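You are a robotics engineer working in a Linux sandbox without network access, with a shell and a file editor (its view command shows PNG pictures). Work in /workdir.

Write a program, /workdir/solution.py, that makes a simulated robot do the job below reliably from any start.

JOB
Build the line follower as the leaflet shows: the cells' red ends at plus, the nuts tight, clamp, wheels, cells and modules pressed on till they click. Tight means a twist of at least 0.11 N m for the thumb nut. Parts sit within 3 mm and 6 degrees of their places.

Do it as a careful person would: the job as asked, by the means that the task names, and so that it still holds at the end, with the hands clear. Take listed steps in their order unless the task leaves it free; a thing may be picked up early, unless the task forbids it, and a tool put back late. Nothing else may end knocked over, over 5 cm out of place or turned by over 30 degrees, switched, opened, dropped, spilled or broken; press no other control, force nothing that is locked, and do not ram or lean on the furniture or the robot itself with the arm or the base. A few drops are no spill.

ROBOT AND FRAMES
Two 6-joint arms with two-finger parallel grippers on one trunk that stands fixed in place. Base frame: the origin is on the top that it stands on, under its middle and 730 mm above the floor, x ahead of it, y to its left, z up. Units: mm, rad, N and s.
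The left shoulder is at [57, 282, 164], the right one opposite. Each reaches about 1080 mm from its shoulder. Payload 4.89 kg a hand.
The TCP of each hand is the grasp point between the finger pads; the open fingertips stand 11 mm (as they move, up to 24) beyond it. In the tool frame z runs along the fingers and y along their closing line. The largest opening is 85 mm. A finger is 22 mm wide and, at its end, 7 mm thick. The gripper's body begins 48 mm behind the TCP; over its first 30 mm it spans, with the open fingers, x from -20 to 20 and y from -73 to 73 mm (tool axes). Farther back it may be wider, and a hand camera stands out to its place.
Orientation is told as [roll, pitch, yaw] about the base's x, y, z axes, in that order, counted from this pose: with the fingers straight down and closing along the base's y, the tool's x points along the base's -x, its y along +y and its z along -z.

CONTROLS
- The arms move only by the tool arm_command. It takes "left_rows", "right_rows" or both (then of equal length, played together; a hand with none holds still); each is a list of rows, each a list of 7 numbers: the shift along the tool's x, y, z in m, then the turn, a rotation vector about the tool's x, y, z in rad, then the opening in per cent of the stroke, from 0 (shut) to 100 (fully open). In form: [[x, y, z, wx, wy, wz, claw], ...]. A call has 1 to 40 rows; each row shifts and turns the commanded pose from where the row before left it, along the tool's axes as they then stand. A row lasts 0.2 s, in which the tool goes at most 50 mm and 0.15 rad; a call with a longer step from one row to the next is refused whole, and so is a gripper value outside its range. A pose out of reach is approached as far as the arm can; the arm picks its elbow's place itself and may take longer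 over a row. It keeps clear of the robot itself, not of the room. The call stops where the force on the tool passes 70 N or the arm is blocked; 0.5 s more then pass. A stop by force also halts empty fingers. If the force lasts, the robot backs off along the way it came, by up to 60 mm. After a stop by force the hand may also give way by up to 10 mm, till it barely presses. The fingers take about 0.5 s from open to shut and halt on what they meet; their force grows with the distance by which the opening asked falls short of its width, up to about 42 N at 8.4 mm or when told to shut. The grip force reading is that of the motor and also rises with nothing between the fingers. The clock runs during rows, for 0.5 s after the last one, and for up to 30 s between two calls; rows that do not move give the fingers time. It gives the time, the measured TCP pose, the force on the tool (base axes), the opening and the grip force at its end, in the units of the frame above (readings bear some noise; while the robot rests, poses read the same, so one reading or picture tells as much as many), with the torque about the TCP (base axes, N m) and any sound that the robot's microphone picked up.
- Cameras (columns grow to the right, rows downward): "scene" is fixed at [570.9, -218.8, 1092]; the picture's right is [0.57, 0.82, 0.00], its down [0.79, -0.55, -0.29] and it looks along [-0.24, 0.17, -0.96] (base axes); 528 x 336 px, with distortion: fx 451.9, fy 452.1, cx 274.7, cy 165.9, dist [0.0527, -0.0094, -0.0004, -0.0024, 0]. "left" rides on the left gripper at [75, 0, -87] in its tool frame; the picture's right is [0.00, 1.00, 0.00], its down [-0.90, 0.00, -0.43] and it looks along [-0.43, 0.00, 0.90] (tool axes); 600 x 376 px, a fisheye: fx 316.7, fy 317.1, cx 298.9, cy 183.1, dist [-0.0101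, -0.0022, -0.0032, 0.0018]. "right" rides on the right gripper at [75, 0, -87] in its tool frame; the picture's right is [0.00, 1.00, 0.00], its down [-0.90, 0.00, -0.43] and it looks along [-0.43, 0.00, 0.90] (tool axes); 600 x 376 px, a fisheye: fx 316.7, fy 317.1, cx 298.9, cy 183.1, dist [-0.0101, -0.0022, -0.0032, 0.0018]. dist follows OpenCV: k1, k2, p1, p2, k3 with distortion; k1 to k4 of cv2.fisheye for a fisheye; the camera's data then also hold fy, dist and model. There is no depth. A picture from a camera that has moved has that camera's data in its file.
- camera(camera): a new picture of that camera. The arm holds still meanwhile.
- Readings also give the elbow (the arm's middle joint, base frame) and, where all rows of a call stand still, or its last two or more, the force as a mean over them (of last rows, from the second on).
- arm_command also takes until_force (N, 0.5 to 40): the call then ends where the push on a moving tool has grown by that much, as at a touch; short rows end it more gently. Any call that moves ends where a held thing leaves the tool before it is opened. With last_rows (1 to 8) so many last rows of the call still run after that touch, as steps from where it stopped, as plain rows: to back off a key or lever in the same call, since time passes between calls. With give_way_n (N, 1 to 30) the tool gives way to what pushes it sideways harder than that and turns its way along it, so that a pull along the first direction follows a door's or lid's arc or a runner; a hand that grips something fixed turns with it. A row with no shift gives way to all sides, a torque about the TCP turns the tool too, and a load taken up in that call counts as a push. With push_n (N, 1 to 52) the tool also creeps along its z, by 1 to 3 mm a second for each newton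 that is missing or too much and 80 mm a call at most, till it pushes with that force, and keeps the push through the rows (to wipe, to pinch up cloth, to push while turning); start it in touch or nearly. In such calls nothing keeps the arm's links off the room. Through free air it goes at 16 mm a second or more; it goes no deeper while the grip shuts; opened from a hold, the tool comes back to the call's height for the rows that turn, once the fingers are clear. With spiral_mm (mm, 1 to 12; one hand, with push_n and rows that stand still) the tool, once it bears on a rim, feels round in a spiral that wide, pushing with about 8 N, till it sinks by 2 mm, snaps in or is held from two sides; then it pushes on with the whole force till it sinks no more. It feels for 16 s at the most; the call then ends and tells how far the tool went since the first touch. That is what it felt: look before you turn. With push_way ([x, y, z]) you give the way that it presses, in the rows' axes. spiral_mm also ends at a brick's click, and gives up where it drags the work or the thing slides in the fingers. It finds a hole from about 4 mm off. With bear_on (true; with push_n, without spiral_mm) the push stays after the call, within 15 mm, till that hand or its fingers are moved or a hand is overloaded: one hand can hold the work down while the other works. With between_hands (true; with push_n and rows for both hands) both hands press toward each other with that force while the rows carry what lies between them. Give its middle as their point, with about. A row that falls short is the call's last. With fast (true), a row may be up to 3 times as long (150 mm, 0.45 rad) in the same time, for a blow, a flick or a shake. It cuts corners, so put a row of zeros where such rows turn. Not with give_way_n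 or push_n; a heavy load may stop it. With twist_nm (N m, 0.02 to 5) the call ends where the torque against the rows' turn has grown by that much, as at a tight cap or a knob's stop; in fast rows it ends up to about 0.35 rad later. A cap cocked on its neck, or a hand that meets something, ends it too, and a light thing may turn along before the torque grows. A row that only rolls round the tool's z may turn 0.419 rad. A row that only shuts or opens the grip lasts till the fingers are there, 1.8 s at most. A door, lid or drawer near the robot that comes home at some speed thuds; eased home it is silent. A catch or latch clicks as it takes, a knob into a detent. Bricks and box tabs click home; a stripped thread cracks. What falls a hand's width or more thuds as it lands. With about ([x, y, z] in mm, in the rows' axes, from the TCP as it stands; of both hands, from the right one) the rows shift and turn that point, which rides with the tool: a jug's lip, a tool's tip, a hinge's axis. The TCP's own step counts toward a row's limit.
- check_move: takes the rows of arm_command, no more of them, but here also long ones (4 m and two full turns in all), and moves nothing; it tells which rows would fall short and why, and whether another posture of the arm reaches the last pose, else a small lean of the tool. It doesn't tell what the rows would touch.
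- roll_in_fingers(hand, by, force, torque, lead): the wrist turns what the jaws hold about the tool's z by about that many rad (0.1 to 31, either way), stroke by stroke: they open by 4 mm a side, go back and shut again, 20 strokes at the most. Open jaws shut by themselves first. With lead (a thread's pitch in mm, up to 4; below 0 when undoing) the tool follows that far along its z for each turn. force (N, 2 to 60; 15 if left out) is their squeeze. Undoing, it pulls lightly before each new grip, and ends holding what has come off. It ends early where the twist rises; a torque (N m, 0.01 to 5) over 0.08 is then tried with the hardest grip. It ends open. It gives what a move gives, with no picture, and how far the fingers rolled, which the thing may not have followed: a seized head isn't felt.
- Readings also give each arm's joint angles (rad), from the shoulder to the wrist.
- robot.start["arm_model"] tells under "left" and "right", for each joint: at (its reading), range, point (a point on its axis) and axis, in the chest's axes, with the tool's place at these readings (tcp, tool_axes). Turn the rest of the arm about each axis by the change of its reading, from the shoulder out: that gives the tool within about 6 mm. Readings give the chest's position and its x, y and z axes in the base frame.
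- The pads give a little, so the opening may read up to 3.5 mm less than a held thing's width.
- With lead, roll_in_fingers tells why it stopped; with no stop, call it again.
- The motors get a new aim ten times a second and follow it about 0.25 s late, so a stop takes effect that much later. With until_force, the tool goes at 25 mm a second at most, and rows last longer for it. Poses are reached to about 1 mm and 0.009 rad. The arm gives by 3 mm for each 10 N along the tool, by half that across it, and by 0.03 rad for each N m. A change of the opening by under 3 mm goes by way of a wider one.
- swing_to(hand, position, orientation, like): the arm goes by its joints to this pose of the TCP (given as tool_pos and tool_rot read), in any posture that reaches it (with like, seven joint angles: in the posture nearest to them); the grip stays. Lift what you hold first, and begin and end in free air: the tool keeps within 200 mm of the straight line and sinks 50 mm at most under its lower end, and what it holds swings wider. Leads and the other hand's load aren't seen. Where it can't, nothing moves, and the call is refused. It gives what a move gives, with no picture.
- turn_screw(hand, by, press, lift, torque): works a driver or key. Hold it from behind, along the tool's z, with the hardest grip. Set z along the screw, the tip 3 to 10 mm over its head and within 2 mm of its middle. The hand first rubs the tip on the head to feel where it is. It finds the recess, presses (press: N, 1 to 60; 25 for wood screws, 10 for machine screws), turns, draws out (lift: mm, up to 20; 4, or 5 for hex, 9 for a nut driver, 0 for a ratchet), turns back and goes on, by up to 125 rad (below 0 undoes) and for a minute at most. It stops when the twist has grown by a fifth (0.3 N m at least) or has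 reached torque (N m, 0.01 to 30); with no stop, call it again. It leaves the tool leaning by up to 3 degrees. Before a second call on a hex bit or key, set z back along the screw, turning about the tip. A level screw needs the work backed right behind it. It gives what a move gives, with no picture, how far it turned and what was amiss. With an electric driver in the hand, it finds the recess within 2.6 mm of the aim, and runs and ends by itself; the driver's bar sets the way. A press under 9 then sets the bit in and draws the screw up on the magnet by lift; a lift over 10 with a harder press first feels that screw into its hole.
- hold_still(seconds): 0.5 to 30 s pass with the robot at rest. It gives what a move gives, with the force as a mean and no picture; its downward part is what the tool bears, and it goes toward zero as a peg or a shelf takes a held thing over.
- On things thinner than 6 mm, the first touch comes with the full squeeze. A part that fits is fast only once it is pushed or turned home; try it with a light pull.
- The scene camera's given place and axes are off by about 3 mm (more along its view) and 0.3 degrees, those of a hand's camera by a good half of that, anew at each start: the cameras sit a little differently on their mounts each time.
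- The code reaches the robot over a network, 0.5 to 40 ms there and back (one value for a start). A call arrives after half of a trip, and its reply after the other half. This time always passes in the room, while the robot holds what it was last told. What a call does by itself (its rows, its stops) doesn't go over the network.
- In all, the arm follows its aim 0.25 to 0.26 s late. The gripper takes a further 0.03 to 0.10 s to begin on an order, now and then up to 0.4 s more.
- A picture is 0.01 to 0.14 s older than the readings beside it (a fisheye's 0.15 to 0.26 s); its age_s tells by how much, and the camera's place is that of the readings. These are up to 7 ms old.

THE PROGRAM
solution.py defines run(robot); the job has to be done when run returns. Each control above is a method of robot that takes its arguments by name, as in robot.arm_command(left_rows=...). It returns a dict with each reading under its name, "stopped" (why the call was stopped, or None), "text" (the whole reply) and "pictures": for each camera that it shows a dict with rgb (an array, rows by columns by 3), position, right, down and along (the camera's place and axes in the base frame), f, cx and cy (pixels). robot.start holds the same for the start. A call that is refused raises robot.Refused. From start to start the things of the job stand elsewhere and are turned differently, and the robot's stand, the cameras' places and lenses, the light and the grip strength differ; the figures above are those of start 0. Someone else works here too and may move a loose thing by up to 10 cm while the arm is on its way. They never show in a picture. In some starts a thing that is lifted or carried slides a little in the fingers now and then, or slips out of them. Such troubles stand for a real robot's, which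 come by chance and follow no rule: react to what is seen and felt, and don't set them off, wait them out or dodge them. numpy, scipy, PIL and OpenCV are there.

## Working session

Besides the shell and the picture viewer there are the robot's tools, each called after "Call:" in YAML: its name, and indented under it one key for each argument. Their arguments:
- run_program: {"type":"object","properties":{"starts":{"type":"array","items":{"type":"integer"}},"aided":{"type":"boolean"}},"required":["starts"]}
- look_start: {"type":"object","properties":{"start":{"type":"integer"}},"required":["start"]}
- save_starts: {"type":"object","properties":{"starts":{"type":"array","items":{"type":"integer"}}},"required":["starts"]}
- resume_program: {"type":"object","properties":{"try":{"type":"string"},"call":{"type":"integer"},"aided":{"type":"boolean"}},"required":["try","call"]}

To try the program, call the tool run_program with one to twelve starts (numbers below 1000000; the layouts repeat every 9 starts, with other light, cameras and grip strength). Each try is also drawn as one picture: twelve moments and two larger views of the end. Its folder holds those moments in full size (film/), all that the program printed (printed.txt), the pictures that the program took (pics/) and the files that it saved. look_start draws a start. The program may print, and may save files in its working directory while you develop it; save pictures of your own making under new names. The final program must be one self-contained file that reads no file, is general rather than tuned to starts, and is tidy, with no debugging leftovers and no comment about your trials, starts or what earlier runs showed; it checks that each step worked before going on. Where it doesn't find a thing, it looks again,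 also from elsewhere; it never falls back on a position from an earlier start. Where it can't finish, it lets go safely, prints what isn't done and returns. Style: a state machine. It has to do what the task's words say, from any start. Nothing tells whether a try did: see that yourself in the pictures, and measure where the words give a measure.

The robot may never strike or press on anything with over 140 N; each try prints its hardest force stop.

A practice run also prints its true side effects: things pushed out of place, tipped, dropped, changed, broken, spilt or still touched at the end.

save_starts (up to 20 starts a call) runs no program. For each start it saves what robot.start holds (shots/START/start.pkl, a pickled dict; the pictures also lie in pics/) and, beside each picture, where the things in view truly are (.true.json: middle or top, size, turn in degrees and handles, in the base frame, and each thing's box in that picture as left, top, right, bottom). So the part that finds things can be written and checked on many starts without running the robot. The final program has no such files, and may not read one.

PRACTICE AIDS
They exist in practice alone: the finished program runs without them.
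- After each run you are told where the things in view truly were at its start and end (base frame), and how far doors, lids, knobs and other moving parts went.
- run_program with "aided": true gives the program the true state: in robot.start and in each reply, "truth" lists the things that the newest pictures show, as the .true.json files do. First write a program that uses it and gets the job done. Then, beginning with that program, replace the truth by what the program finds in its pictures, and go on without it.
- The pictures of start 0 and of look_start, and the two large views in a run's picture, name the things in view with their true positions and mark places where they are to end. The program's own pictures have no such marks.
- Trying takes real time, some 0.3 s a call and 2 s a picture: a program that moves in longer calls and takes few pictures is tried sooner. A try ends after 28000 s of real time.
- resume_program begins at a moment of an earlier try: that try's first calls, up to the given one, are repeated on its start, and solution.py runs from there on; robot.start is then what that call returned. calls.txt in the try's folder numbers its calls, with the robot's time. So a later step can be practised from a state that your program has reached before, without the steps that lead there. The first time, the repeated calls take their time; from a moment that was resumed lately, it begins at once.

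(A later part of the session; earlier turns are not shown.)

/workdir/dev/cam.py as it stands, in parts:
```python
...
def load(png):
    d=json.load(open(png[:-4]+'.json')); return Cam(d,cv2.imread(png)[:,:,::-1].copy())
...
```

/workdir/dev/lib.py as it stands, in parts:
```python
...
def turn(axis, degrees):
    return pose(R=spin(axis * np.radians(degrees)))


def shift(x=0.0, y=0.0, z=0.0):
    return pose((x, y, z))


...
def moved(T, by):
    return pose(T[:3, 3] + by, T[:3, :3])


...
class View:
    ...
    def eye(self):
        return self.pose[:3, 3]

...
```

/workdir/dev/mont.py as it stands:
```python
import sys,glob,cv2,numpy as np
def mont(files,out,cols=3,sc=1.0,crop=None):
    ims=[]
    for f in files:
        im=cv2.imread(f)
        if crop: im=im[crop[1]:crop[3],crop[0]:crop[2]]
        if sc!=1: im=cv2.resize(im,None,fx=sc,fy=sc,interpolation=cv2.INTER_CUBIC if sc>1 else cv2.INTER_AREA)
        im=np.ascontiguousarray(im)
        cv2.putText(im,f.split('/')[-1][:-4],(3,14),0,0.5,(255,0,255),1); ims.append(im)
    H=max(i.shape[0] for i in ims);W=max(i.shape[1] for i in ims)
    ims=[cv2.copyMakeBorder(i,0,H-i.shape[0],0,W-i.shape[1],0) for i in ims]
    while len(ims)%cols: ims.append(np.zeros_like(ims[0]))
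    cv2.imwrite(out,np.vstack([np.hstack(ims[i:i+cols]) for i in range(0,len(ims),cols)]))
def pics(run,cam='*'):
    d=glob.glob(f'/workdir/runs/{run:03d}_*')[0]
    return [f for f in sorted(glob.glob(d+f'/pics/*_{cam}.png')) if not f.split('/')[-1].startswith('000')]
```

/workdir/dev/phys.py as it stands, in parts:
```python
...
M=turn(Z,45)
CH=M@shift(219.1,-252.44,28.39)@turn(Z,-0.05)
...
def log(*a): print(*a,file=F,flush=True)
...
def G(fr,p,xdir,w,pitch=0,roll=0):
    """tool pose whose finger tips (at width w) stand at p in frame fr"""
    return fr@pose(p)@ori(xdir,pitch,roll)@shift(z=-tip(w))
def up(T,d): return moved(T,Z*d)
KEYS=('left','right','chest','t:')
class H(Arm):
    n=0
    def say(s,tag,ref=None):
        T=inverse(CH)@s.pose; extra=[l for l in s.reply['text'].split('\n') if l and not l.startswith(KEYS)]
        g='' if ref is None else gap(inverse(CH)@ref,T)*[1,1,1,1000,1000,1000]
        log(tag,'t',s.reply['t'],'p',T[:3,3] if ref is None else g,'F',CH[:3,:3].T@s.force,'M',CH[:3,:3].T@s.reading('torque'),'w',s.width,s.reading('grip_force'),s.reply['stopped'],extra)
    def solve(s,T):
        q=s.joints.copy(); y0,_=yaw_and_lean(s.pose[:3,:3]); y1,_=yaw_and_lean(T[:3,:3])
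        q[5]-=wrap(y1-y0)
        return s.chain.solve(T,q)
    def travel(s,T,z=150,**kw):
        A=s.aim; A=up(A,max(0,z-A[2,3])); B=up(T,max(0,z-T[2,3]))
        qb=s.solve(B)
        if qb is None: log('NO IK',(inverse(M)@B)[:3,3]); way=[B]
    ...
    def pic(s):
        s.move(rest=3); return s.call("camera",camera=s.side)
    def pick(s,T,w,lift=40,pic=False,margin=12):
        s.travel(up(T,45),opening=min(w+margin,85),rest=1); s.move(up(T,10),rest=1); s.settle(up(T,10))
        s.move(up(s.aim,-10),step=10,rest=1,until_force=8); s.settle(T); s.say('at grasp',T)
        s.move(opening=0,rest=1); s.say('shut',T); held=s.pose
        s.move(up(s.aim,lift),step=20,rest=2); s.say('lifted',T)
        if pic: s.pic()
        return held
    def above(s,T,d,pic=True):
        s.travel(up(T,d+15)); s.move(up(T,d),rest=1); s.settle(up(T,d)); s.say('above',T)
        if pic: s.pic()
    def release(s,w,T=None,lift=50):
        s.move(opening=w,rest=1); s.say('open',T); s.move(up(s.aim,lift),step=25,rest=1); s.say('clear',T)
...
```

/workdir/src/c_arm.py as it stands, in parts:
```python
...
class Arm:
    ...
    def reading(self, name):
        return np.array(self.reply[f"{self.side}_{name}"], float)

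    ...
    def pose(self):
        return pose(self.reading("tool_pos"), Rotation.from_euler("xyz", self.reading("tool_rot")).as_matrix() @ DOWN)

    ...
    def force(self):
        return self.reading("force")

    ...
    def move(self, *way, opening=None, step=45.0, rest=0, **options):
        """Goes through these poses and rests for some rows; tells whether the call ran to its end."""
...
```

```bash
cd /workdir; cat runs/011*/log.txt; cat > dev/m.py <<'E'
import sys; sys.path.insert(0,'/workdir/dev')
from mont import *
# usage: m.py run [slice] [cols] [scale] [crop l,t,r,b]
a=sys.argv; P=pics(int(a[1]))
sel=a[2] if len(a)>2 else ':'
P=eval('P[%s]'%sel) if ':' in sel else [P[int(i)] for i in sel.split(',')]
mont(P,'/workdir/v/a.png',int(a[3]) if len(a)>3 else 3,float(a[4]) if len(a)>4 else 1.0,[int(x) for x in a[5].split(',')] if len(a)>5 else None)
print(len(P))
E
python dev/m.py 11 : 4 1.3 150,100,450,376
```

```text
parked t 2.8 p [351.74 409.3  453.61] F [ 0.   -0.42  1.  ] M [ 0.01 -0.01  0.  ] w 85.4 0.0 None []
[ 0.   -0.   -0.    0.43  1.3   0.02]
at grasp t 18.0 p [0.19 0.62 0.82 0.   0.   0.4 ] F [-0.71 -0.   -0.3 ] M [-0.02 -0.04  0.01] w 31.1 0.1 None []
shut t 19.0 p [0.19 0.62 0.92 0.   0.   0.4 ] F [-1.06 -0.64  1.3 ] M [-0.06 -0.01  0.01] w 18.8 41.3 None []
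lifted t 20.4 p [ 0.19  0.62 40.32  0.    0.    0.4 ] F [ 0.28 -0.28 -1.  ] M [-0.02  0.02  0.02] w 18.8 41.3 None []
above t 29.1 p [-0.31  0.03 10.43  0.    0.    1.27] F [ 0.14 -0.42  0.1 ] M [-0.    0.01 -0.02] w 18.8 41.7 None []
down t 31.4 p [ 0.05 -0.6   7.63  0.    0.   -0.73] F [ 0.85 -0.28  0.1 ] M [ 0.01 -0.03 -0.03] w 18.8 41.7 None []
down t 32.5 p [ 0.05 -0.6   5.93  0.    0.    1.27] F [ 0.07  0.07 -0.6 ] M [-0.01 -0.01  0.01] w 18.8 42.2 None []
down t 33.7 p [-0.02 -0.53  3.93  2.    0.    1.27] F [ 0.49  0.92 -0.2 ] M [ 0.01 -0.01  0.01] w 18.8 42.0 None []
down t 34.8 p [ 0.33 -0.46  3.13  5.    0.    1.27] F [ 0.07 -0.92  2.7 ] M [0.16 0.01 0.02] w 18.8 42.1 None []
down t 35.9 p [ 0.61 -0.6   0.73  3.    0.    1.27] F [-0.07 -0.5   3.5 ] M [0.08 0.05 0.05] w 18.8 41.4 None []
down t 37.0 p [ 0.68 -0.67  0.73  0.    0.    1.27] F [-0.14 -1.13  0.2 ] M [ 0.04  0.01 -0.01] w 18.8 42.1 stopped in row 3 (right hand): the force on the tool changed by as much as was asked; the commanded pose now lies on the row's line, as far along as the tool got ["stopped in row 3 (right hand): the force on the tool changed by as much as was asked; the commanded pose now lies on the row's line, as far along as the tool got"]
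open t 39.1 p [ 0.76 -0.6   0.73  0.    0.    1.27] F [-0.14 -0.99  0.5 ] M [-0.04 -0.01 -0.02] w 23.5 0.1 None []
clear t 40.2 p [ 1.04 -1.31 50.43  0.    0.    1.27] F [ 0.71 -1.13 -0.2 ] M [ 0.   -0.03  0.  ] w 23.5 0.0 None []
at grasp t 55.0 p [-0.89 -0.09  0.12  0.    0.    0.4 ] F [-0.21  0.49 -0.7 ] M [-0.    0.03 -0.02] w 31.0 0.1 None []
shut t 55.9 p [-0.82 -0.02  0.32  0.    0.    0.4 ] F [-0.28  0.14  0.6 ] M [ 0.01 -0.04 -0.01] w 19.0 42.0 None []
lifted t 57.2 p [-0.96 -0.87 39.82  0.    0.    0.4 ] F [ 0.14 -0.42 -0.3 ] M [-0.02  0.04  0.03] w 19.0 42.1 None []
above t 66.0 p [-0.24 -0.49  9.43  0.    0.    1.27] F [-1.34 -0.5  -0.5 ] M [ 0.   -0.01  0.  ] w 19.0 41.9 None []
down t 68.3 p [ 0.11 -0.56  7.63  0.    0.    1.27] F [-1.7  -0.28 -0.4 ] M [-0.    0.01  0.  ] w 19.0 42.0 None []
down t 69.4 p [ 0.54 -0.41  6.13  2.    0.    1.27] F [-0.42  0.28  2.3 ] M [ 0.04  0.01 -0.01] w 19.0 41.8 None []
down t 70.5 p [ 0.68 -0.41  5.93  2.   -2.    1.27] F [-0.71  0.71  5.  ] M [ 0.03 -0.06  0.01] w 19.0 42.2 None []
down t 71.7 p [-0.17 -0.56  4.43  4.   -3.   -0.74] F [-0.28 -0.42  6.4 ] M [ 0.13 -0.08 -0.06] w 19.0 41.9 None []
down t 72.7 p [-0.6  -0.41  2.73  5.    2.    0.28] F [ 0.14 -0.28 -0.2 ] M [0.01 0.01 0.02] w 19.0 41.5 stopped in row 3 (right hand): the force on the tool changed by as much as was asked; the commanded pose now lies on the row's line, as far along as the tool got ["stopped in row 3 (right hand): the force on the tool changed by as much as was asked; the commanded pose now lies on the row's line, as far along as the tool got"]
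spiral t 82.2 p [ -1.87  -4.38   0.53  40.14 -25.77  10.75] F [ 1.56 -0.14  0.2 ] M [ 0.01 -0.01 -0.01] w 19.0 41.9 stopped in row 2 (right hand): it sank and bears again, or is held from two sides; the commanded pose is now the measured one ['the right tool went since the first touch: [1.6, -3.1, -1.1]', 'stopped in row 2 (right hand): it sank and bears again, or is held from two sides; the commanded pose is now the measured one']
open t 84.3 p [ -1.94  -4.3    0.43  40.14 -25.77  10.75] F [0.35 0.64 0.8 ] M [-0.01  0.03 -0.02] w 23.5 0.0 None []
clear t 85.4 p [ -2.22  -4.16  50.63  40.14 -25.77  10.75] F [ 0.35 -0.49 -0.8 ] M [0.02 0.04 0.  ] w 23.5 0.0 None []
NO IK [ 529.2 -132.2  150. ]
TRAVEL FAILED t 89.5 p [-26.86 -11.22  69.49   3.99   0.32 158.19] F [-0.21  0.35 -0.3 ] M [-0.01  0.04 -0.02] w 29.5 0.1 None []
at grasp t 97.4 p [ -9.46 -14.75  39.69  30.09   0.31 152.21] F [-0.57 -0.14  0.8 ] M [-0.02 -0.01  0.03] w 29.5 0.0 None []
shut t 98.3 p [ -9.46 -14.75  39.59  30.09   0.31 152.21] F [ 0.64 -0.21 -0.6 ] M [-0.01 -0.01 -0.02] w 0.0 33.4 None []
lifted t 99.6 p [ -9.75 -14.32  79.89  30.09   0.31 152.21] F [-0.    0.14 -0.2 ] M [-0.01 -0.    0.01] w 0.0 33.9 None []
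NO IK [ 219.13 -214.14  150.  ]
TRAVEL FAILED t 101.9 p [225.38  48.52  45.9   31.29  -2.93 133.13] F [-0.28  0.14 -1.1 ] M [ 0.01  0.   -0.01] w 0.0 33.7 None []
above t 106.2 p [45.82  4.66 26.8  23.05 -1.31 60.09] F [-0.42 -0.42  0.2 ] M [-0.04 -0.01  0.  ] w 0.0 33.7 None []
down t 108.5 p [46.17  4.45 24.4  20.99  0.63 60.06] F [0.21 0.07 0.4 ] M [ 0.01 -0.01  0.01] w 0.0 34.0 None []
down t 109.6 p [46.03  4.31 22.3  20.99  0.63 60.06] F [-0.21  1.06 -0.4 ] M [-0.    0.01 -0.01] w 0.0 33.7 None []
down t 110.7 p [45.96  4.38 20.3  20.99  0.63 60.06] F [ 0.57 -0.71 -0.4 ] M [-0.03 -0.    0.  ] w 0.0 32.9 None []
down t 111.9 p [46.17  4.45 18.2  20.99  0.63 60.06] F [ 0.42 -0.71  0.1 ] M [ 0.02  0.02 -0.03] w 0.0 34.0 None []
down t 113.0 p [45.96  4.38 16.2  20.99  0.63 60.06] F [-0.85 -0.71  0.9 ] M [ 0.01  0.01 -0.02] w 0.0 33.3 None []
down t 114.1 p [46.1   4.24 13.6  20.99  0.63 60.06] F [-0.07 -0.21 -0.9 ] M [-0.01  0.01  0.01] w 0.0 33.5 None []
down t 115.2 p [46.24  4.38 11.9  20.99  0.63 60.06] F [-0.49 -0.35 -0.8 ] M [ 0.01 -0.04 -0.02] w 0.0 33.4 None []
down t 116.4 p [46.17  4.45 10.2  20.99  0.63 60.06] F [0.57 0.42 0.2 ] M [0.03 0.03 0.02] w 0.0 33.4 None []
down t 117.5 p [45.74  5.44  8.1  20.99  0.63 60.06] F [ 0.28 -0.57 -0.4 ] M [-0.02  0.04  0.01] w 0.0 33.6 None []
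push 10 t 120.0 p [46.59  5.02 -2.   20.99  0.63 60.06] F [-2.12  0.71 10.5 ] M [-0.06  0.17  0.01] w 0.0 33.7 None []
push 20 t 121.3 p [46.73  5.02 -2.1  20.93  2.63 60.04] F [-3.25  1.13 19.7 ] M [-0.06  0.29 -0.03] w 0.0 31.8 None []
push 30 t 122.6 p [46.88  5.02 -2.2  18.94  2.55 58.05] F [-5.02  1.06 29.1 ] M [-0.06  0.37 -0.01] w 0.0 32.0 None []
push 40 t 124.0 p [47.3   5.02 -2.2  18.91  3.56 59.04] F [-6.58  1.48 38.9 ] M [-0.03  0.55 -0.1 ] w 0.0 31.8 None []
open t 125.8 p [47.3   5.02 -2.1  18.85  5.56 59.02] F [-0.21  0.35  0.3 ] M [-0.01  0.04 -0.03] w 29.9 0.1 None []
clear t 126.9 p [45.96  4.81 31.5  18.91  3.56 59.04] F [ 0.57 -0.42  0.6 ] M [ 0.   -0.01 -0.02] w 29.9 0.1 None []
13
```

View /workdir/v/a.png

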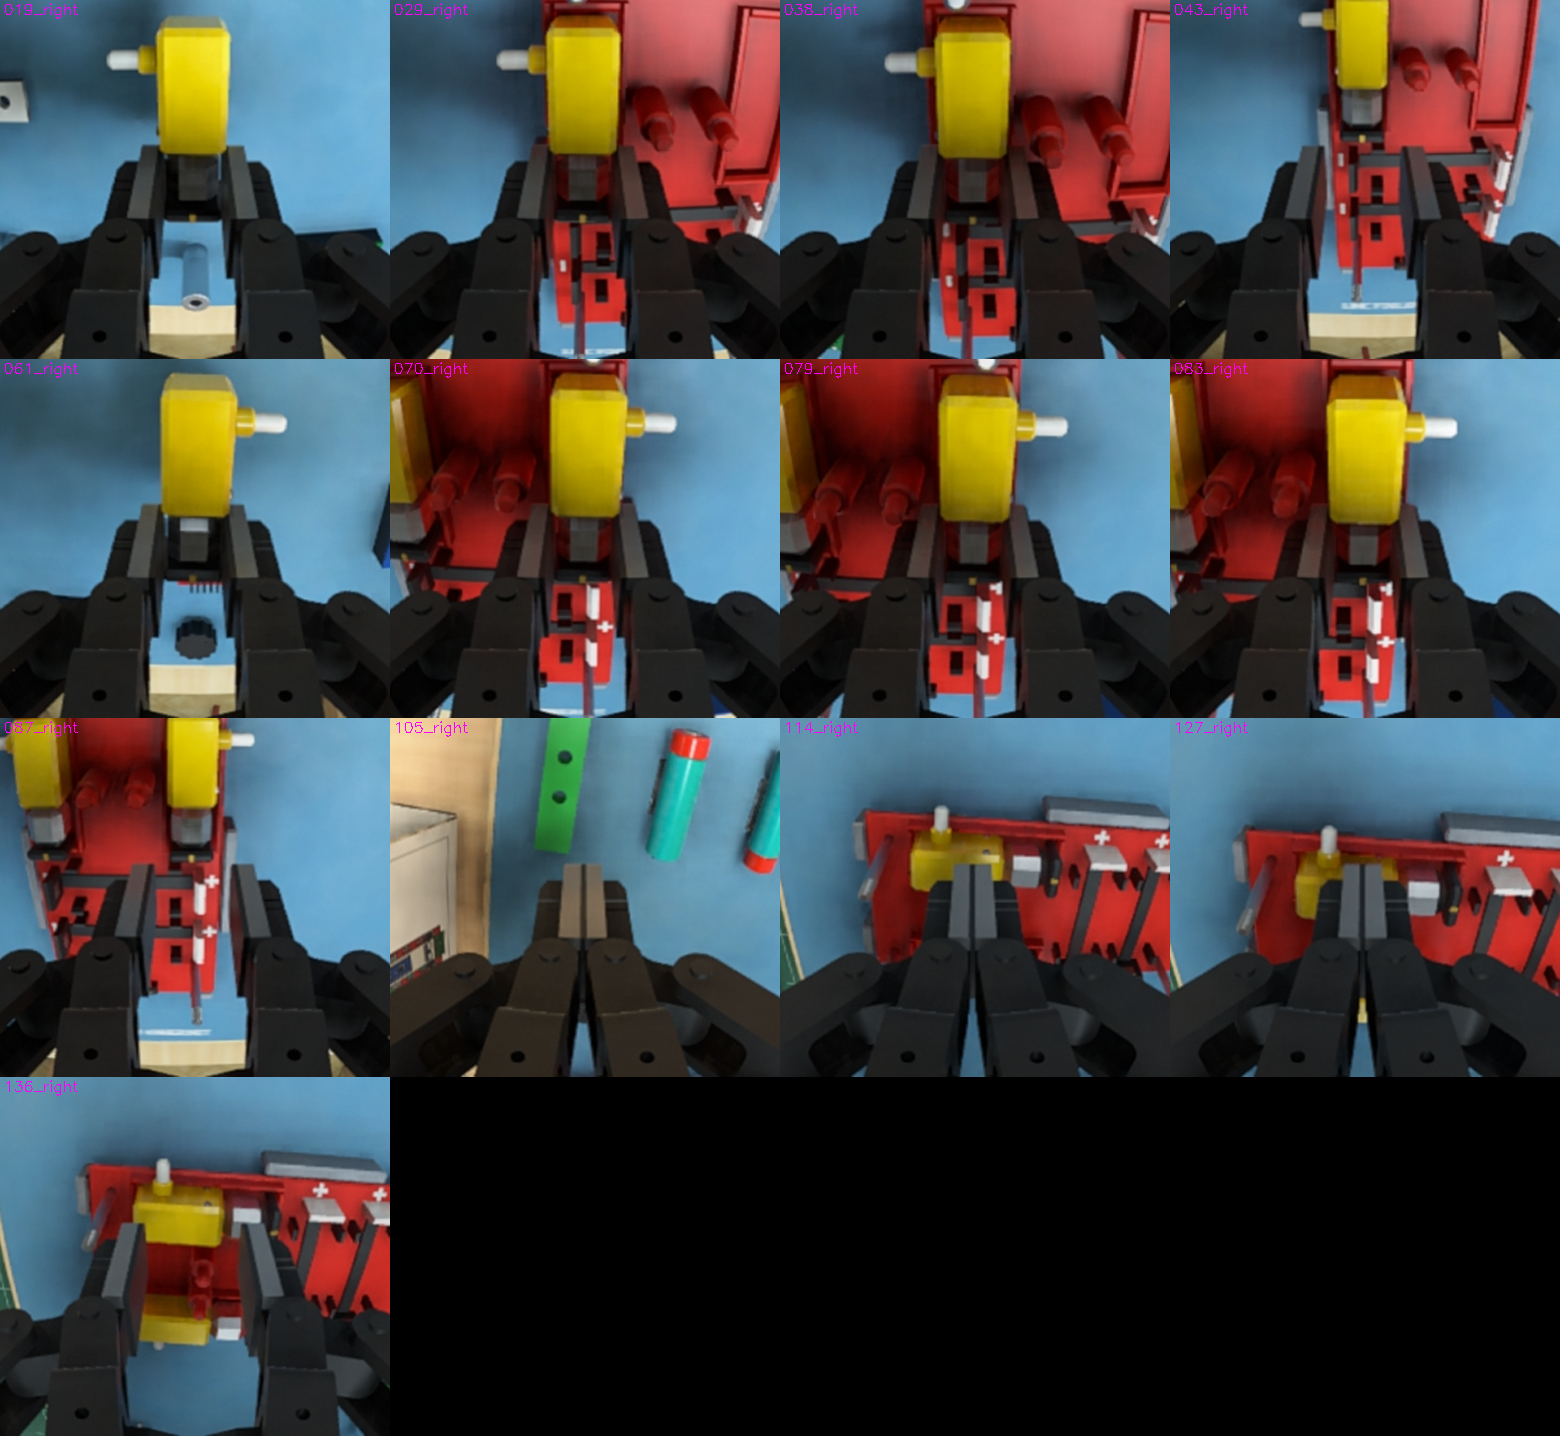

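```bash
cd /workdir; grep -n camera runs/011*/calls.txt | head -20; python - <<'E'
s=open('dev/phys.py').read()
s=s.replace("extra=[l for l in s.reply['text'].split('\\n') if l and not l.startswith(KEYS)]","extra=[l[:150].replace('right hand','').replace('the commanded pose','') for l in s.reply['text'].split('\\n') if l and not l.startswith(KEYS)]").replace("s.reading('grip_force'),s.reply['stopped'],extra)","s.reading('grip_force'),extra)")
s=s.replace("'p',T[:3,3] if ref is None else g,'F',CH[:3,:3].T@s.force,","'p',T[:3,3] if ref is None else (g.round(1)),'F',(CH[:3,:3].T@s.force).round(1),")
s=s.replace("class H(Arm):\n    n=0","""class H(Arm):
    def __init__(s,robot,side):
        if 'arm_model' not in robot.start:
            import pickle; robot.start['arm_model']=pickle.load(open('/workdir/shots/0/start.pkl','rb'))['arm_model']
        super().__init__(robot,side)
        if side+'_joint angles' not in s.reply: s.move(rest=1)""")
open('dev/phys.py','w').write(s)
E
cat > solution.py <<'E'
import sys; sys.path.insert(0,'/workdir/dev')
from phys import *
def run(robot):
    a=H(robot,'right')
    g=G(M,(529.2,-132.2,9+1.5),180,18)
    a.pick(g,18,pic=True)
    T=G(CH,(0,38.3-.7,22+1.5),180,18)
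    a.above(T,14)
    for i in range(6):
        a.move(up(a.aim,-2),rest=2); a.say('down',T)
        if a.force[2]>8: break
    a.pic()
    for f in (8,12,16,20,25,30,40):
        a.move(rest=4,push_n=f); a.say('push %d'%f,T)
    a.release(30,T); a.pic()
    # wheel
    g=M@shift(17.1,-159.1,37)@turn(Y,3)@G(np.eye(4),(0,0,-7),180,56)
    a.pick(g,56,pic=True,lift=60)
    T=G(CH,(-55.5,57.8-.7,11-7),180,56)
    side=CH[:3,0]
    a.above(moved(T,-side*16),0)
    for i in range(10):
        a.move(moved(a.aim,side*2),rest=2); a.say('in',T)
        if abs(a.force@side)>8: break
    a.pic()
    for f in (8,12,16,20,25,30,40):
        a.move(rest=4,push_n=f,push_way=(a.pose[:3,:3].T@side).tolist()); a.say('push %d'%f,T)
    a.pic()
    a.release(66,T); a.pic()
E
```

```text
16:16 21.5 s camera
24:24 30.3 s camera
32:32 38.1 s camera
36:36 41.3 s camera
51:51 58.4 s camera
59:59 67.1 s camera
66:66 73.8 s camera
69:69 83.3 s camera
73:73 86.6 s camera
88:88 100.8 s camera
96:96 107.3 s camera
107:107 118.6 s camera
115:115 128.1 s camera
```

Call:
resume_program:
  try: "011_start0"
  call: 73
  aided: true

```text
start 0: the program ran to its end; ended at 184 s after 81 calls; force stops 0; side effects: none; picture: runs/012_start0/film.png
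truly, at the start (base frame, mm): drive motor middle [203.0, -171.0, 20.0], turned 135.0 degrees; drive motor middle [482.0, 108.0, 20.0], turned 135.0 degrees; top deck middle [81.0, -209.0, 17.0], turned 45.0 degrees; deck pillar middle [173.0, -350.0, 27.0], turned 45.0 degrees; deck pillar middle [210.0, -313.0, 27.0], turned 45.0 degrees; deck pillar middle [247.0, -276.0, 27.0], turned 45.0 degrees; deck pillar middle [284.0, -240.0, 27.0], turned 45.0 degrees; motor clamp middle [468.0, 281.0, 14.0], turned 45.0 degrees; drive wheel middle [125.0, -100.0, 37.0], turned 135.0 degrees; drive wheel middle [411.0, 186.0, 37.0], turned 135.0 degrees; robot cell middle [508.0, 242.0, 18.0], turned 45.0 degrees; robot cell middle [547.0, 203.0, 18.0], turned -135.0 degrees; line sensor middle [336.0, -187.0, 15.0], turned 45.0 degrees; thumb nut middle [562.0, 18.0, 16.0], turned 45.0 degrees; thumb nut middle [599.0, 54.0, 16.0], turned 45.0 degrees; thumb nut middle [636.0, 91.0, 16.0], turned 45.0 degrees
truly, at the end (base frame, mm): drive motor middle [286.0, -17.0, 39.0], turned 134.0 degrees; drive motor middle [342.0, 37.0, 39.0], turned 134.0 degrees; top deck middle [87.0, -203.0, 17.0], turned 45.0 degrees; deck pillar middle [178.0, -344.0, 27.0], turned 45.0 degrees; deck pillar middle [215.0, -307.0, 27.0], turned 45.0 degrees; deck pillar middle [252.0, -271.0, 27.0], turned 45.0 degrees; deck pillar middle [289.0, -234.0, 27.0], turned 45.0 degrees; motor clamp middle [314.0, 10.0, 56.0], turned 44.0 degrees; drive wheel middle [261.0, -15.0, 39.0], turned 134.0 degrees; drive wheel middle [418.0, 191.0, 37.0], turned 135.0 degrees; robot cell middle [514.0, 247.0, 18.0], turned 45.0 degrees; robot cell middle [552.0, 208.0, 18.0], turned -135.0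 degrees; line sensor middle [341.0, -182.0, 15.0], turned 45.0 degrees; thumb nut middle [568.0, 22.0, 16.0], turned 45.0 degrees; thumb nut middle [605.0, 59.0, 16.0], turned 45.0 degrees; thumb nut middle [641.0, 95.0, 16.0], turned 45.0 degrees
```

```bash
cd /workdir; cat runs/012*/log.txt; python dev/m.py 12 -9: 3 1 100,0,500,376
```

```text
at grasp t 99.4 p [-0.  -0.2  0.2 -3.  -2.  -0.4] F [ 0.5 -0.2  0.4] M [-0.    0.03 -0.03] w 29.7 0.0 []
shut t 100.3 p [ 0.1 -0.2  0.4  2.   0.   0.6] F [ 0.4  0.2 -0.2] M [ 0.   -0.01 -0.03] w 18.0 41.8 []
lifted t 101.6 p [-0.2  0.  40.3  2.   0.   0.6] F [0.4 0.6 0.3] M [-0.02 -0.01  0.01] w 18.0 42.0 []
above t 111.1 p [-0.   0.4 13.9  2.   0.   0.5] F [ 0.3  0.3 -0.3] M [ 0.01  0.   -0.01] w 18.0 42.1 []
down t 113.3 p [-0.3  0.2 13.2  2.   0.   0.5] F [ 0.2 -0.1  0.4] M [-0.01 -0.    0.  ] w 18.0 42.1 []
down t 114.5 p [-0.2  0.4 10.4  2.   0.   0.5] F [-0.5 -0.1 -0.2] M [-0.01 -0.01  0.03] w 18.0 41.8 []
down t 115.6 p [ 0.1  0.2  8.6  2.  -2.   0.5] F [ 1.  -0.1  1.4] M [-0.04  0.01  0.02] w 18.0 42.1 []
down t 116.7 p [ 0.4  0.   6.6  0.  -2.   0.5] F [ 1.3 -2.   0.8] M [-0.04 -0.03 -0.01] w 18.0 41.6 []
down t 117.8 p [0.3 0.1 4.6 2.  0.  0.5] F [0.1 0.4 0.2] M [ 0.   -0.03  0.  ] w 18.0 41.7 []
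down t 119.0 p [ 0.2 -0.1  2.7  2.   0.   0.5] F [-0.1  0.1 -0.2] M [ 0.03 -0.01  0.01] w 18.0 41.8 []
push 8 t 121.5 p [ 0.4 -0.1  0.4  2.   0.   0.5] F [-2.8  0.4  7.8] M [ 0.01  0.1  -0.01] w 18.0 41.8 ['heard: snap']
push 12 t 122.8 p [ 0.4 -0.1  0.4  2.   0.   0.5] F [-3.1 -0.  10.7] M [0.04 0.11 0.01] w 18.0 42.0 []
push 16 t 124.1 p [ 0.5 -0.1  0.4  2.   0.   0.5] F [-4.7 -0.5 15.8] M [0.01 0.13 0.01] w 18.0 41.9 []
push 20 t 125.5 p [ 0.5 -0.1  0.4  3.  -2.   0.5] F [-3.4 -0.  20.3] M [ 0.01  0.13 -0.01] w 18.0 41.7 []
push 25 t 126.8 p [ 0.6 -0.   0.4  3.  -2.   0.5] F [-4.5  0.8 25.3] M [ 0.02  0.22 -0.05] w 18.0 41.8 []
push 30 t 128.1 p [ 0.6 -0.1  0.3  2.  -2.   0.5] F [-6.3  0.9 31.1] M [ 0.02  0.21 -0.06] w 18.0 41.8 []
push 40 t 129.4 p [ 0.8 -0.1  0.   2.  -7.   0.5] F [-7.9  0.4 40.5] M [ 0.02  0.16 -0.05] w 18.0 41.2 []
open t 131.2 p [ 0.6 -0.  -0.1  2.  -7.   0.5] F [ 0.8  0.  -0.2] M [-0.01  0.02  0.03] w 30.5 0.2 []
clear t 132.4 p [ 0.1  0.2 34.8 -0.   2.   0.5] F [-1.   0.1 -0.2] M [-0.01 -0.03  0.03] w 30.5 0.1 []
at grasp t 144.7 p [ 0.   0.   0.2  3.  -3.4 -0.6] F [0.1 0.6 0.3] M [-0.01  0.01  0.  ] w 68.3 0.0 []
shut t 146.1 p [ 0.3 -0.1  0.5  0.  -3.4 -0.4] F [-1.5 -1.8  3.7] M [0.04 0.01 0.02] w 55.4 41.6 []
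lifted t 147.6 p [ 0.1 -1.6 59.8  0.  -3.4 -0.4] F [-0.2  0.6 -1.1] M [0.01 0.02 0.01] w 55.4 41.8 []
above t 156.2 p [0.3 0.3 0.4 4.  2.  2.5] F [ 0.2  0.1 -0.3] M [0. 0. 0.] w 55.4 41.4 []
in t 158.4 p [-14.   -0.2   0.3  -5.   -0.    0.5] F [-1.3  0.1  0.1] M [ 0.   -0.01  0.  ] w 55.4 41.3 []
in t 159.6 p [-12.1   0.    0.2  -5.   -0.    0.5] F [-0.4 -0.  -1.1] M [-0.02 -0.01  0.02] w 55.4 41.5 []
in t 160.7 p [-10.3   0.5   0.   -5.   -0.    0.5] F [-0.1  0.4  0.1] M [ 0.   -0.06 -0.02] w 55.4 41.6 []
in t 161.8 p [-8.1 -0.   0.  -5.  -0.   0.5] F [-0.6 -0.6  0.1] M [ 0.01 -0.03 -0.04] w 55.4 41.5 []
in t 162.9 p [-6.1  0.3  0.1 -5.  -0.   0.5] F [-0.7  0.4  0.1] M [ 0.02  0.02 -0.01] w 55.4 41.6 []
in t 164.1 p [-4.1  0.6  0.1 -5.  -0.   0.5] F [ 0.2 -0.2 -0.1] M [ 0.   -0.01 -0.03] w 55.4 41.6 []
in t 165.2 p [-2.1  0.1  0.  -5.  -0.   2.5] F [0.6 0.7 0.1] M [ 0.01 -0.01  0.04] w 55.4 41.4 []
in t 166.3 p [ 0.   0.6 -0.2 -5.  -0.   1.5] F [ 0.5  1.5 -0.2] M [-0.01  0.01  0.  ] w 55.4 41.4 []
in t 167.4 p [ 1.5  0.4  0.3 -5.   2.  -0.5] F [-3.7  1.3  2.3] M [ 0.02  0.05 -0.08] w 55.4 41.4 ['heard: snap']
in t 168.6 p [ 1.7  0.4  0.3 -5.   6.  -2.5] F [-5.9  2.8  1.5] M [ 0.01  0.06 -0.12] w 55.4 41.4 []
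push 8 t 171.0 p [ 1.8  0.4  0.4 -5.   7.  -4.5] F [-10.3   2.1   3.7] M [-0.04  0.06 -0.16] w 55.4 41.7 []
push 12 t 172.4 p [ 1.9  0.5  0.3 -5.   9.  -4.5] F [-9.3  1.4  3.9] M [-0.01  0.11 -0.21] w 55.4 41.1 []
push 16 t 173.7 p [ 2.2  0.8  0.7 -7.  12.  -7.5] F [-15.2   0.3   4.6] M [-0.06  0.2  -0.29] w 55.4 41.8 []
push 20 t 175.0 p [ 2.4  0.8  0.5 -3.9 17.  -6.5] F [-23.1   2.    7.6] M [ 0.01  0.25 -0.26] w 55.4 41.4 []
push 25 t 176.4 p [ 2.6  0.8  0.4 -1.9 18.  -7.5] F [-22.6   2.1   6.2] M [ 0.01  0.25 -0.27] w 55.4 41.6 []
push 30 t 177.7 p [ 3.9  0.7  0.3 -4.9 24.  -9.5] F [-28.8  -0.7   9.1] M [-0.01  0.4  -0.36] w 55.4 41.6 []
push 40 t 179.0 p [ 11.1   0.5  -0.4  -1.9  24.  -11.5] F [-27.1  -0.7   8. ] M [ 0.01  0.46 -0.38] w 55.4 41.9 []
open t 181.9 p [ 10.8   0.5  -0.3  -1.9  26.  -11.5] F [-0.3 -0.4  0.6] M [ 0.01 -0.01  0.01] w 66.4 0.2 []
clear t 183.1 p [18.6  1.  49.8 -5.  -2.  -2.5] F [ 0.  -0.1 -0.4] M [-0.    0.03  0.  ] w 66.4 0.0 []
9
```

View /workdir/v/a.png

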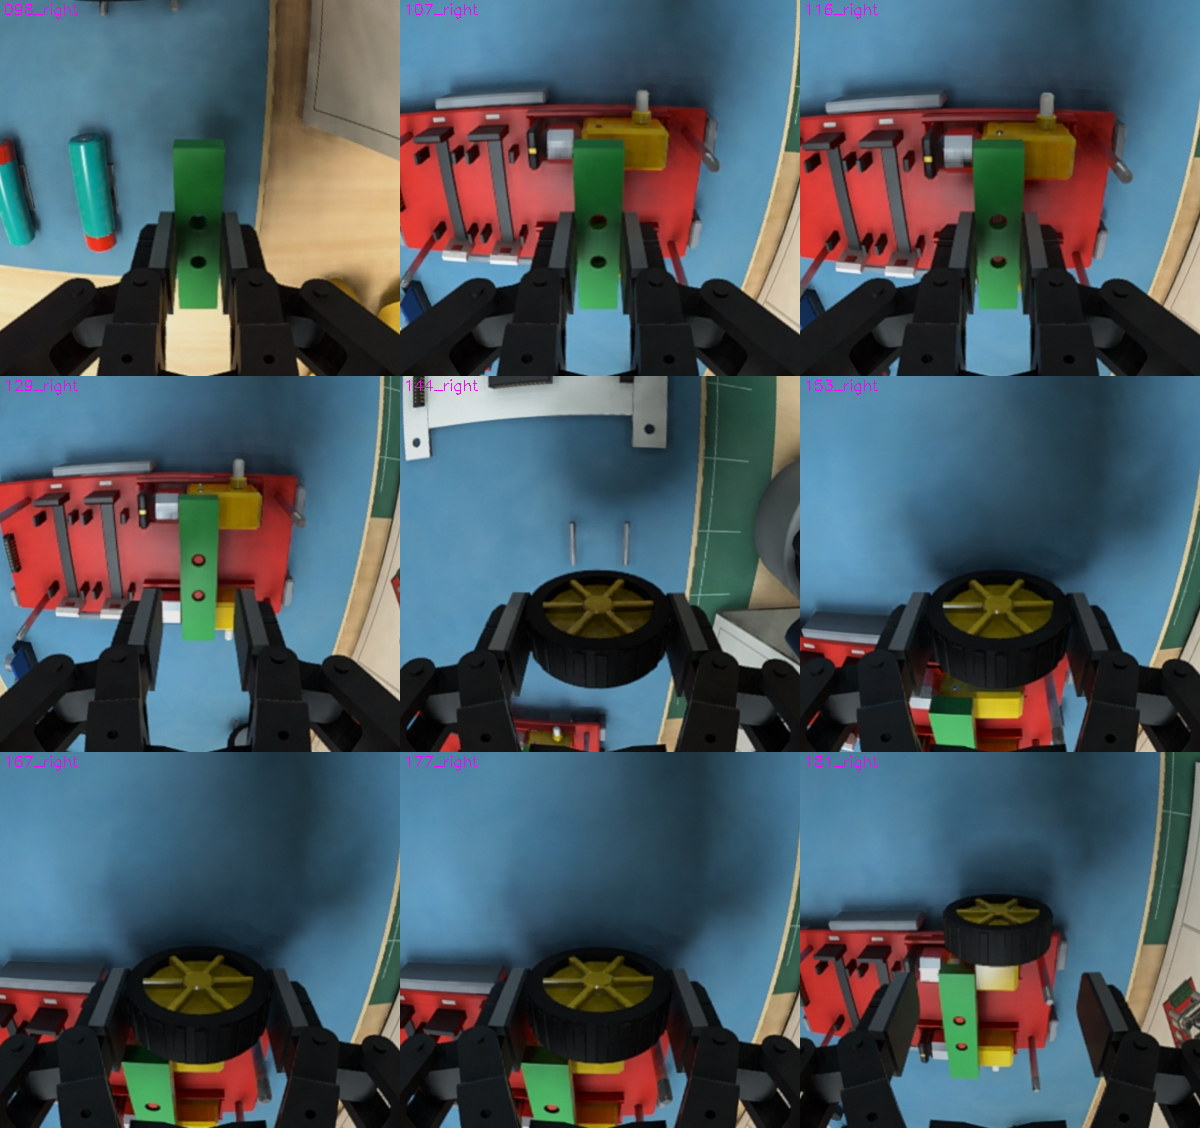

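```bash
cd /workdir; grep -n camera runs/012*/calls.txt | tail -5; cat >> dev/phys.py <<'E'
def probe(a,T,d0,way=-Z,forces=(8,14,20),lim=7,st=1.5):
    n=int(d0/st)+1
    for i in range(n):
        a.move(moved(a.aim,way*st),rest=1); a.say('  in',T)
        if -a.force@way>lim or 'heard' in a.reply['text']: break
    for f in forces:
        a.move(rest=3,push_n=f,push_way=(a.pose[:3,:3].T@way).tolist()); a.say('  push %d'%f,T)
        if 'heard' in a.reply['text']: break
E
cat > solution.py <<'E'
import sys; sys.path.insert(0,'/workdir/dev')
from phys import *
def run(robot):
    a=H(robot,'right')
    a.release(66)
    g=M@shift(421.2,-159.1,37)@turn(Y,-3)@G(np.eye(4),(0,0,-7),180,56)
    a.pick(g,56,pic=True,lift=60)
    T=G(CH,(55.5,57.8-.7+1.2,11-7),180,56)
    side=-CH[:3,0]
    a.above(moved(T,-side*12),0)
    probe(a,T,13,side,(8,12))
    a.pic(); a.release(66,T); a.pic()
    log('SENSOR')
    g=G(M,(104.5,-370.5,9+3),180,24)
    a.pick(g,24,pic=True)
    T=G(CH,(0,-89.2,3),180,24)
    a.above(T,11)
    probe(a,T,11); a.pic(); a.release(32,T); a.pic()
    for v,y,xd in ((-188.1,-13.8,180),(-243.2,-44.75,180)):
        log('CELL')
        g=G(M,(529.4,v,9+3),180,18)
        if y<-20: g=G(M,(529.4,v,9+3),-90-80,18)
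        if y<-20: break
        a.pick(g,18,pic=True,margin=8)
        T=G(CH,(0,y-.5,1.5+3),xd,18)
        a.above(T,18)
        probe(a,T,18,st=2); a.pic(); a.release(23,T); a.pic()
E
```

```text
121:121 148.8 s camera
129:129 157.3 s camera
141:141 169.7 s camera
150:150 180.2 s camera
154:154 184.2 s camera
```

```bash
cd /workdir; sed -i 's/((-188.1,-13.8,180),(-243.2,-44.75,180))/((-188.1,-13.8,180),(-243.2,-44.75,0))/; /if y<-20/d' solution.py; cat >> solution.py <<'E'
    for u,(x,y),pitch,off in ((30.3,(-34,82.3),0,0),(-21.4,(34,82.3),18,1.0),(-73.6,(-34,-65.7),22,0),(-126,(34,-65.7),32,0)):
        log('PILLAR')
        g=M@shift(u,-370,9+30)@ori(0,0)@turn(Z,180)@turn(Y,pitch)@shift(z=-tip(14)+8)
        a.pick(g,14,pic=True,margin=14)
        T=CH@shift(x+off,y-.5,30)@ori(180,0)@turn(Y,pitch)@shift(z=-tip(14)+8)
        a.above(T,50)
        probe(a,T,14,forces=()); a.pic()
        a.move(up(T,1),step=10,rest=1,until_force=6); a.say('down',T)
        a.release(22,T); a.pic()
E
```

```text
(no output)
```

Call:
resume_program:
  try: "012_start0"
  call: 141
  aided: true

```text
start 0: the program ran to its end; ended at 508 s after 313 calls; force stops 0; side effects: none; picture: runs/013_start0/film.png
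truly, at the start (base frame, mm): drive motor middle [203.0, -171.0, 20.0], turned 135.0 degrees; drive motor middle [482.0, 108.0, 20.0], turned 135.0 degrees; top deck middle [81.0, -209.0, 17.0], turned 45.0 degrees; deck pillar middle [173.0, -350.0, 27.0], turned 45.0 degrees; deck pillar middle [210.0, -313.0, 27.0], turned 45.0 degrees; deck pillar middle [247.0, -276.0, 27.0], turned 45.0 degrees; deck pillar middle [284.0, -240.0, 27.0], turned 45.0 degrees; motor clamp middle [468.0, 281.0, 14.0], turned 45.0 degrees; drive wheel middle [125.0, -100.0, 37.0], turned 135.0 degrees; drive wheel middle [411.0, 186.0, 37.0], turned 135.0 degrees; robot cell middle [508.0, 242.0, 18.0], turned 45.0 degrees; robot cell middle [547.0, 203.0, 18.0], turned -135.0 degrees; line sensor middle [336.0, -187.0, 15.0], turned 45.0 degrees; thumb nut middle [562.0, 18.0, 16.0], turned 45.0 degrees; thumb nut middle [599.0, 54.0, 16.0], turned 45.0 degrees; thumb nut middle [636.0, 91.0, 16.0], turned 45.0 degrees
truly, at the end (base frame, mm): drive motor middle [280.0, -24.0, 39.0], turned 135.0 degrees; drive motor middle [336.0, 32.0, 39.0], turned 135.0 degrees; top deck middle [81.0, -208.0, 17.0], turned 45.0 degrees; deck pillar middle [406.0, -45.0, 46.0], turned 45.0 degrees; deck pillar middle [210.0, -313.0, 27.0], turned 6.0 degrees; deck pillar middle [301.0, 59.0, 46.0], turned 45.0 degrees; deck pillar middle [253.0, 10.0, 46.0], turned 45.0 degrees; motor clamp middle [308.0, 4.0, 56.0], turned 45.0 degrees; drive wheel middle [254.0, -22.0, 39.0], turned 135.0 degrees; drive wheel middle [336.0, 59.0, 38.0], turned 135.0 degrees; robot cell middle [345.0, -33.0, 39.0], turned 45.0 degrees; robot cell middle [367.0, -55.0, 46.0], turned 45.0 degrees;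 line sensor middle [399.0, -87.0, 34.0], turned 45.0 degrees; thumb nut middle [562.0, 18.0, 16.0], turned 45.0 degrees; thumb nut middle [599.0, 55.0, 16.0], turned 45.0 degrees; thumb nut middle [636.0, 91.0, 16.0], turned 45.0 degrees
```

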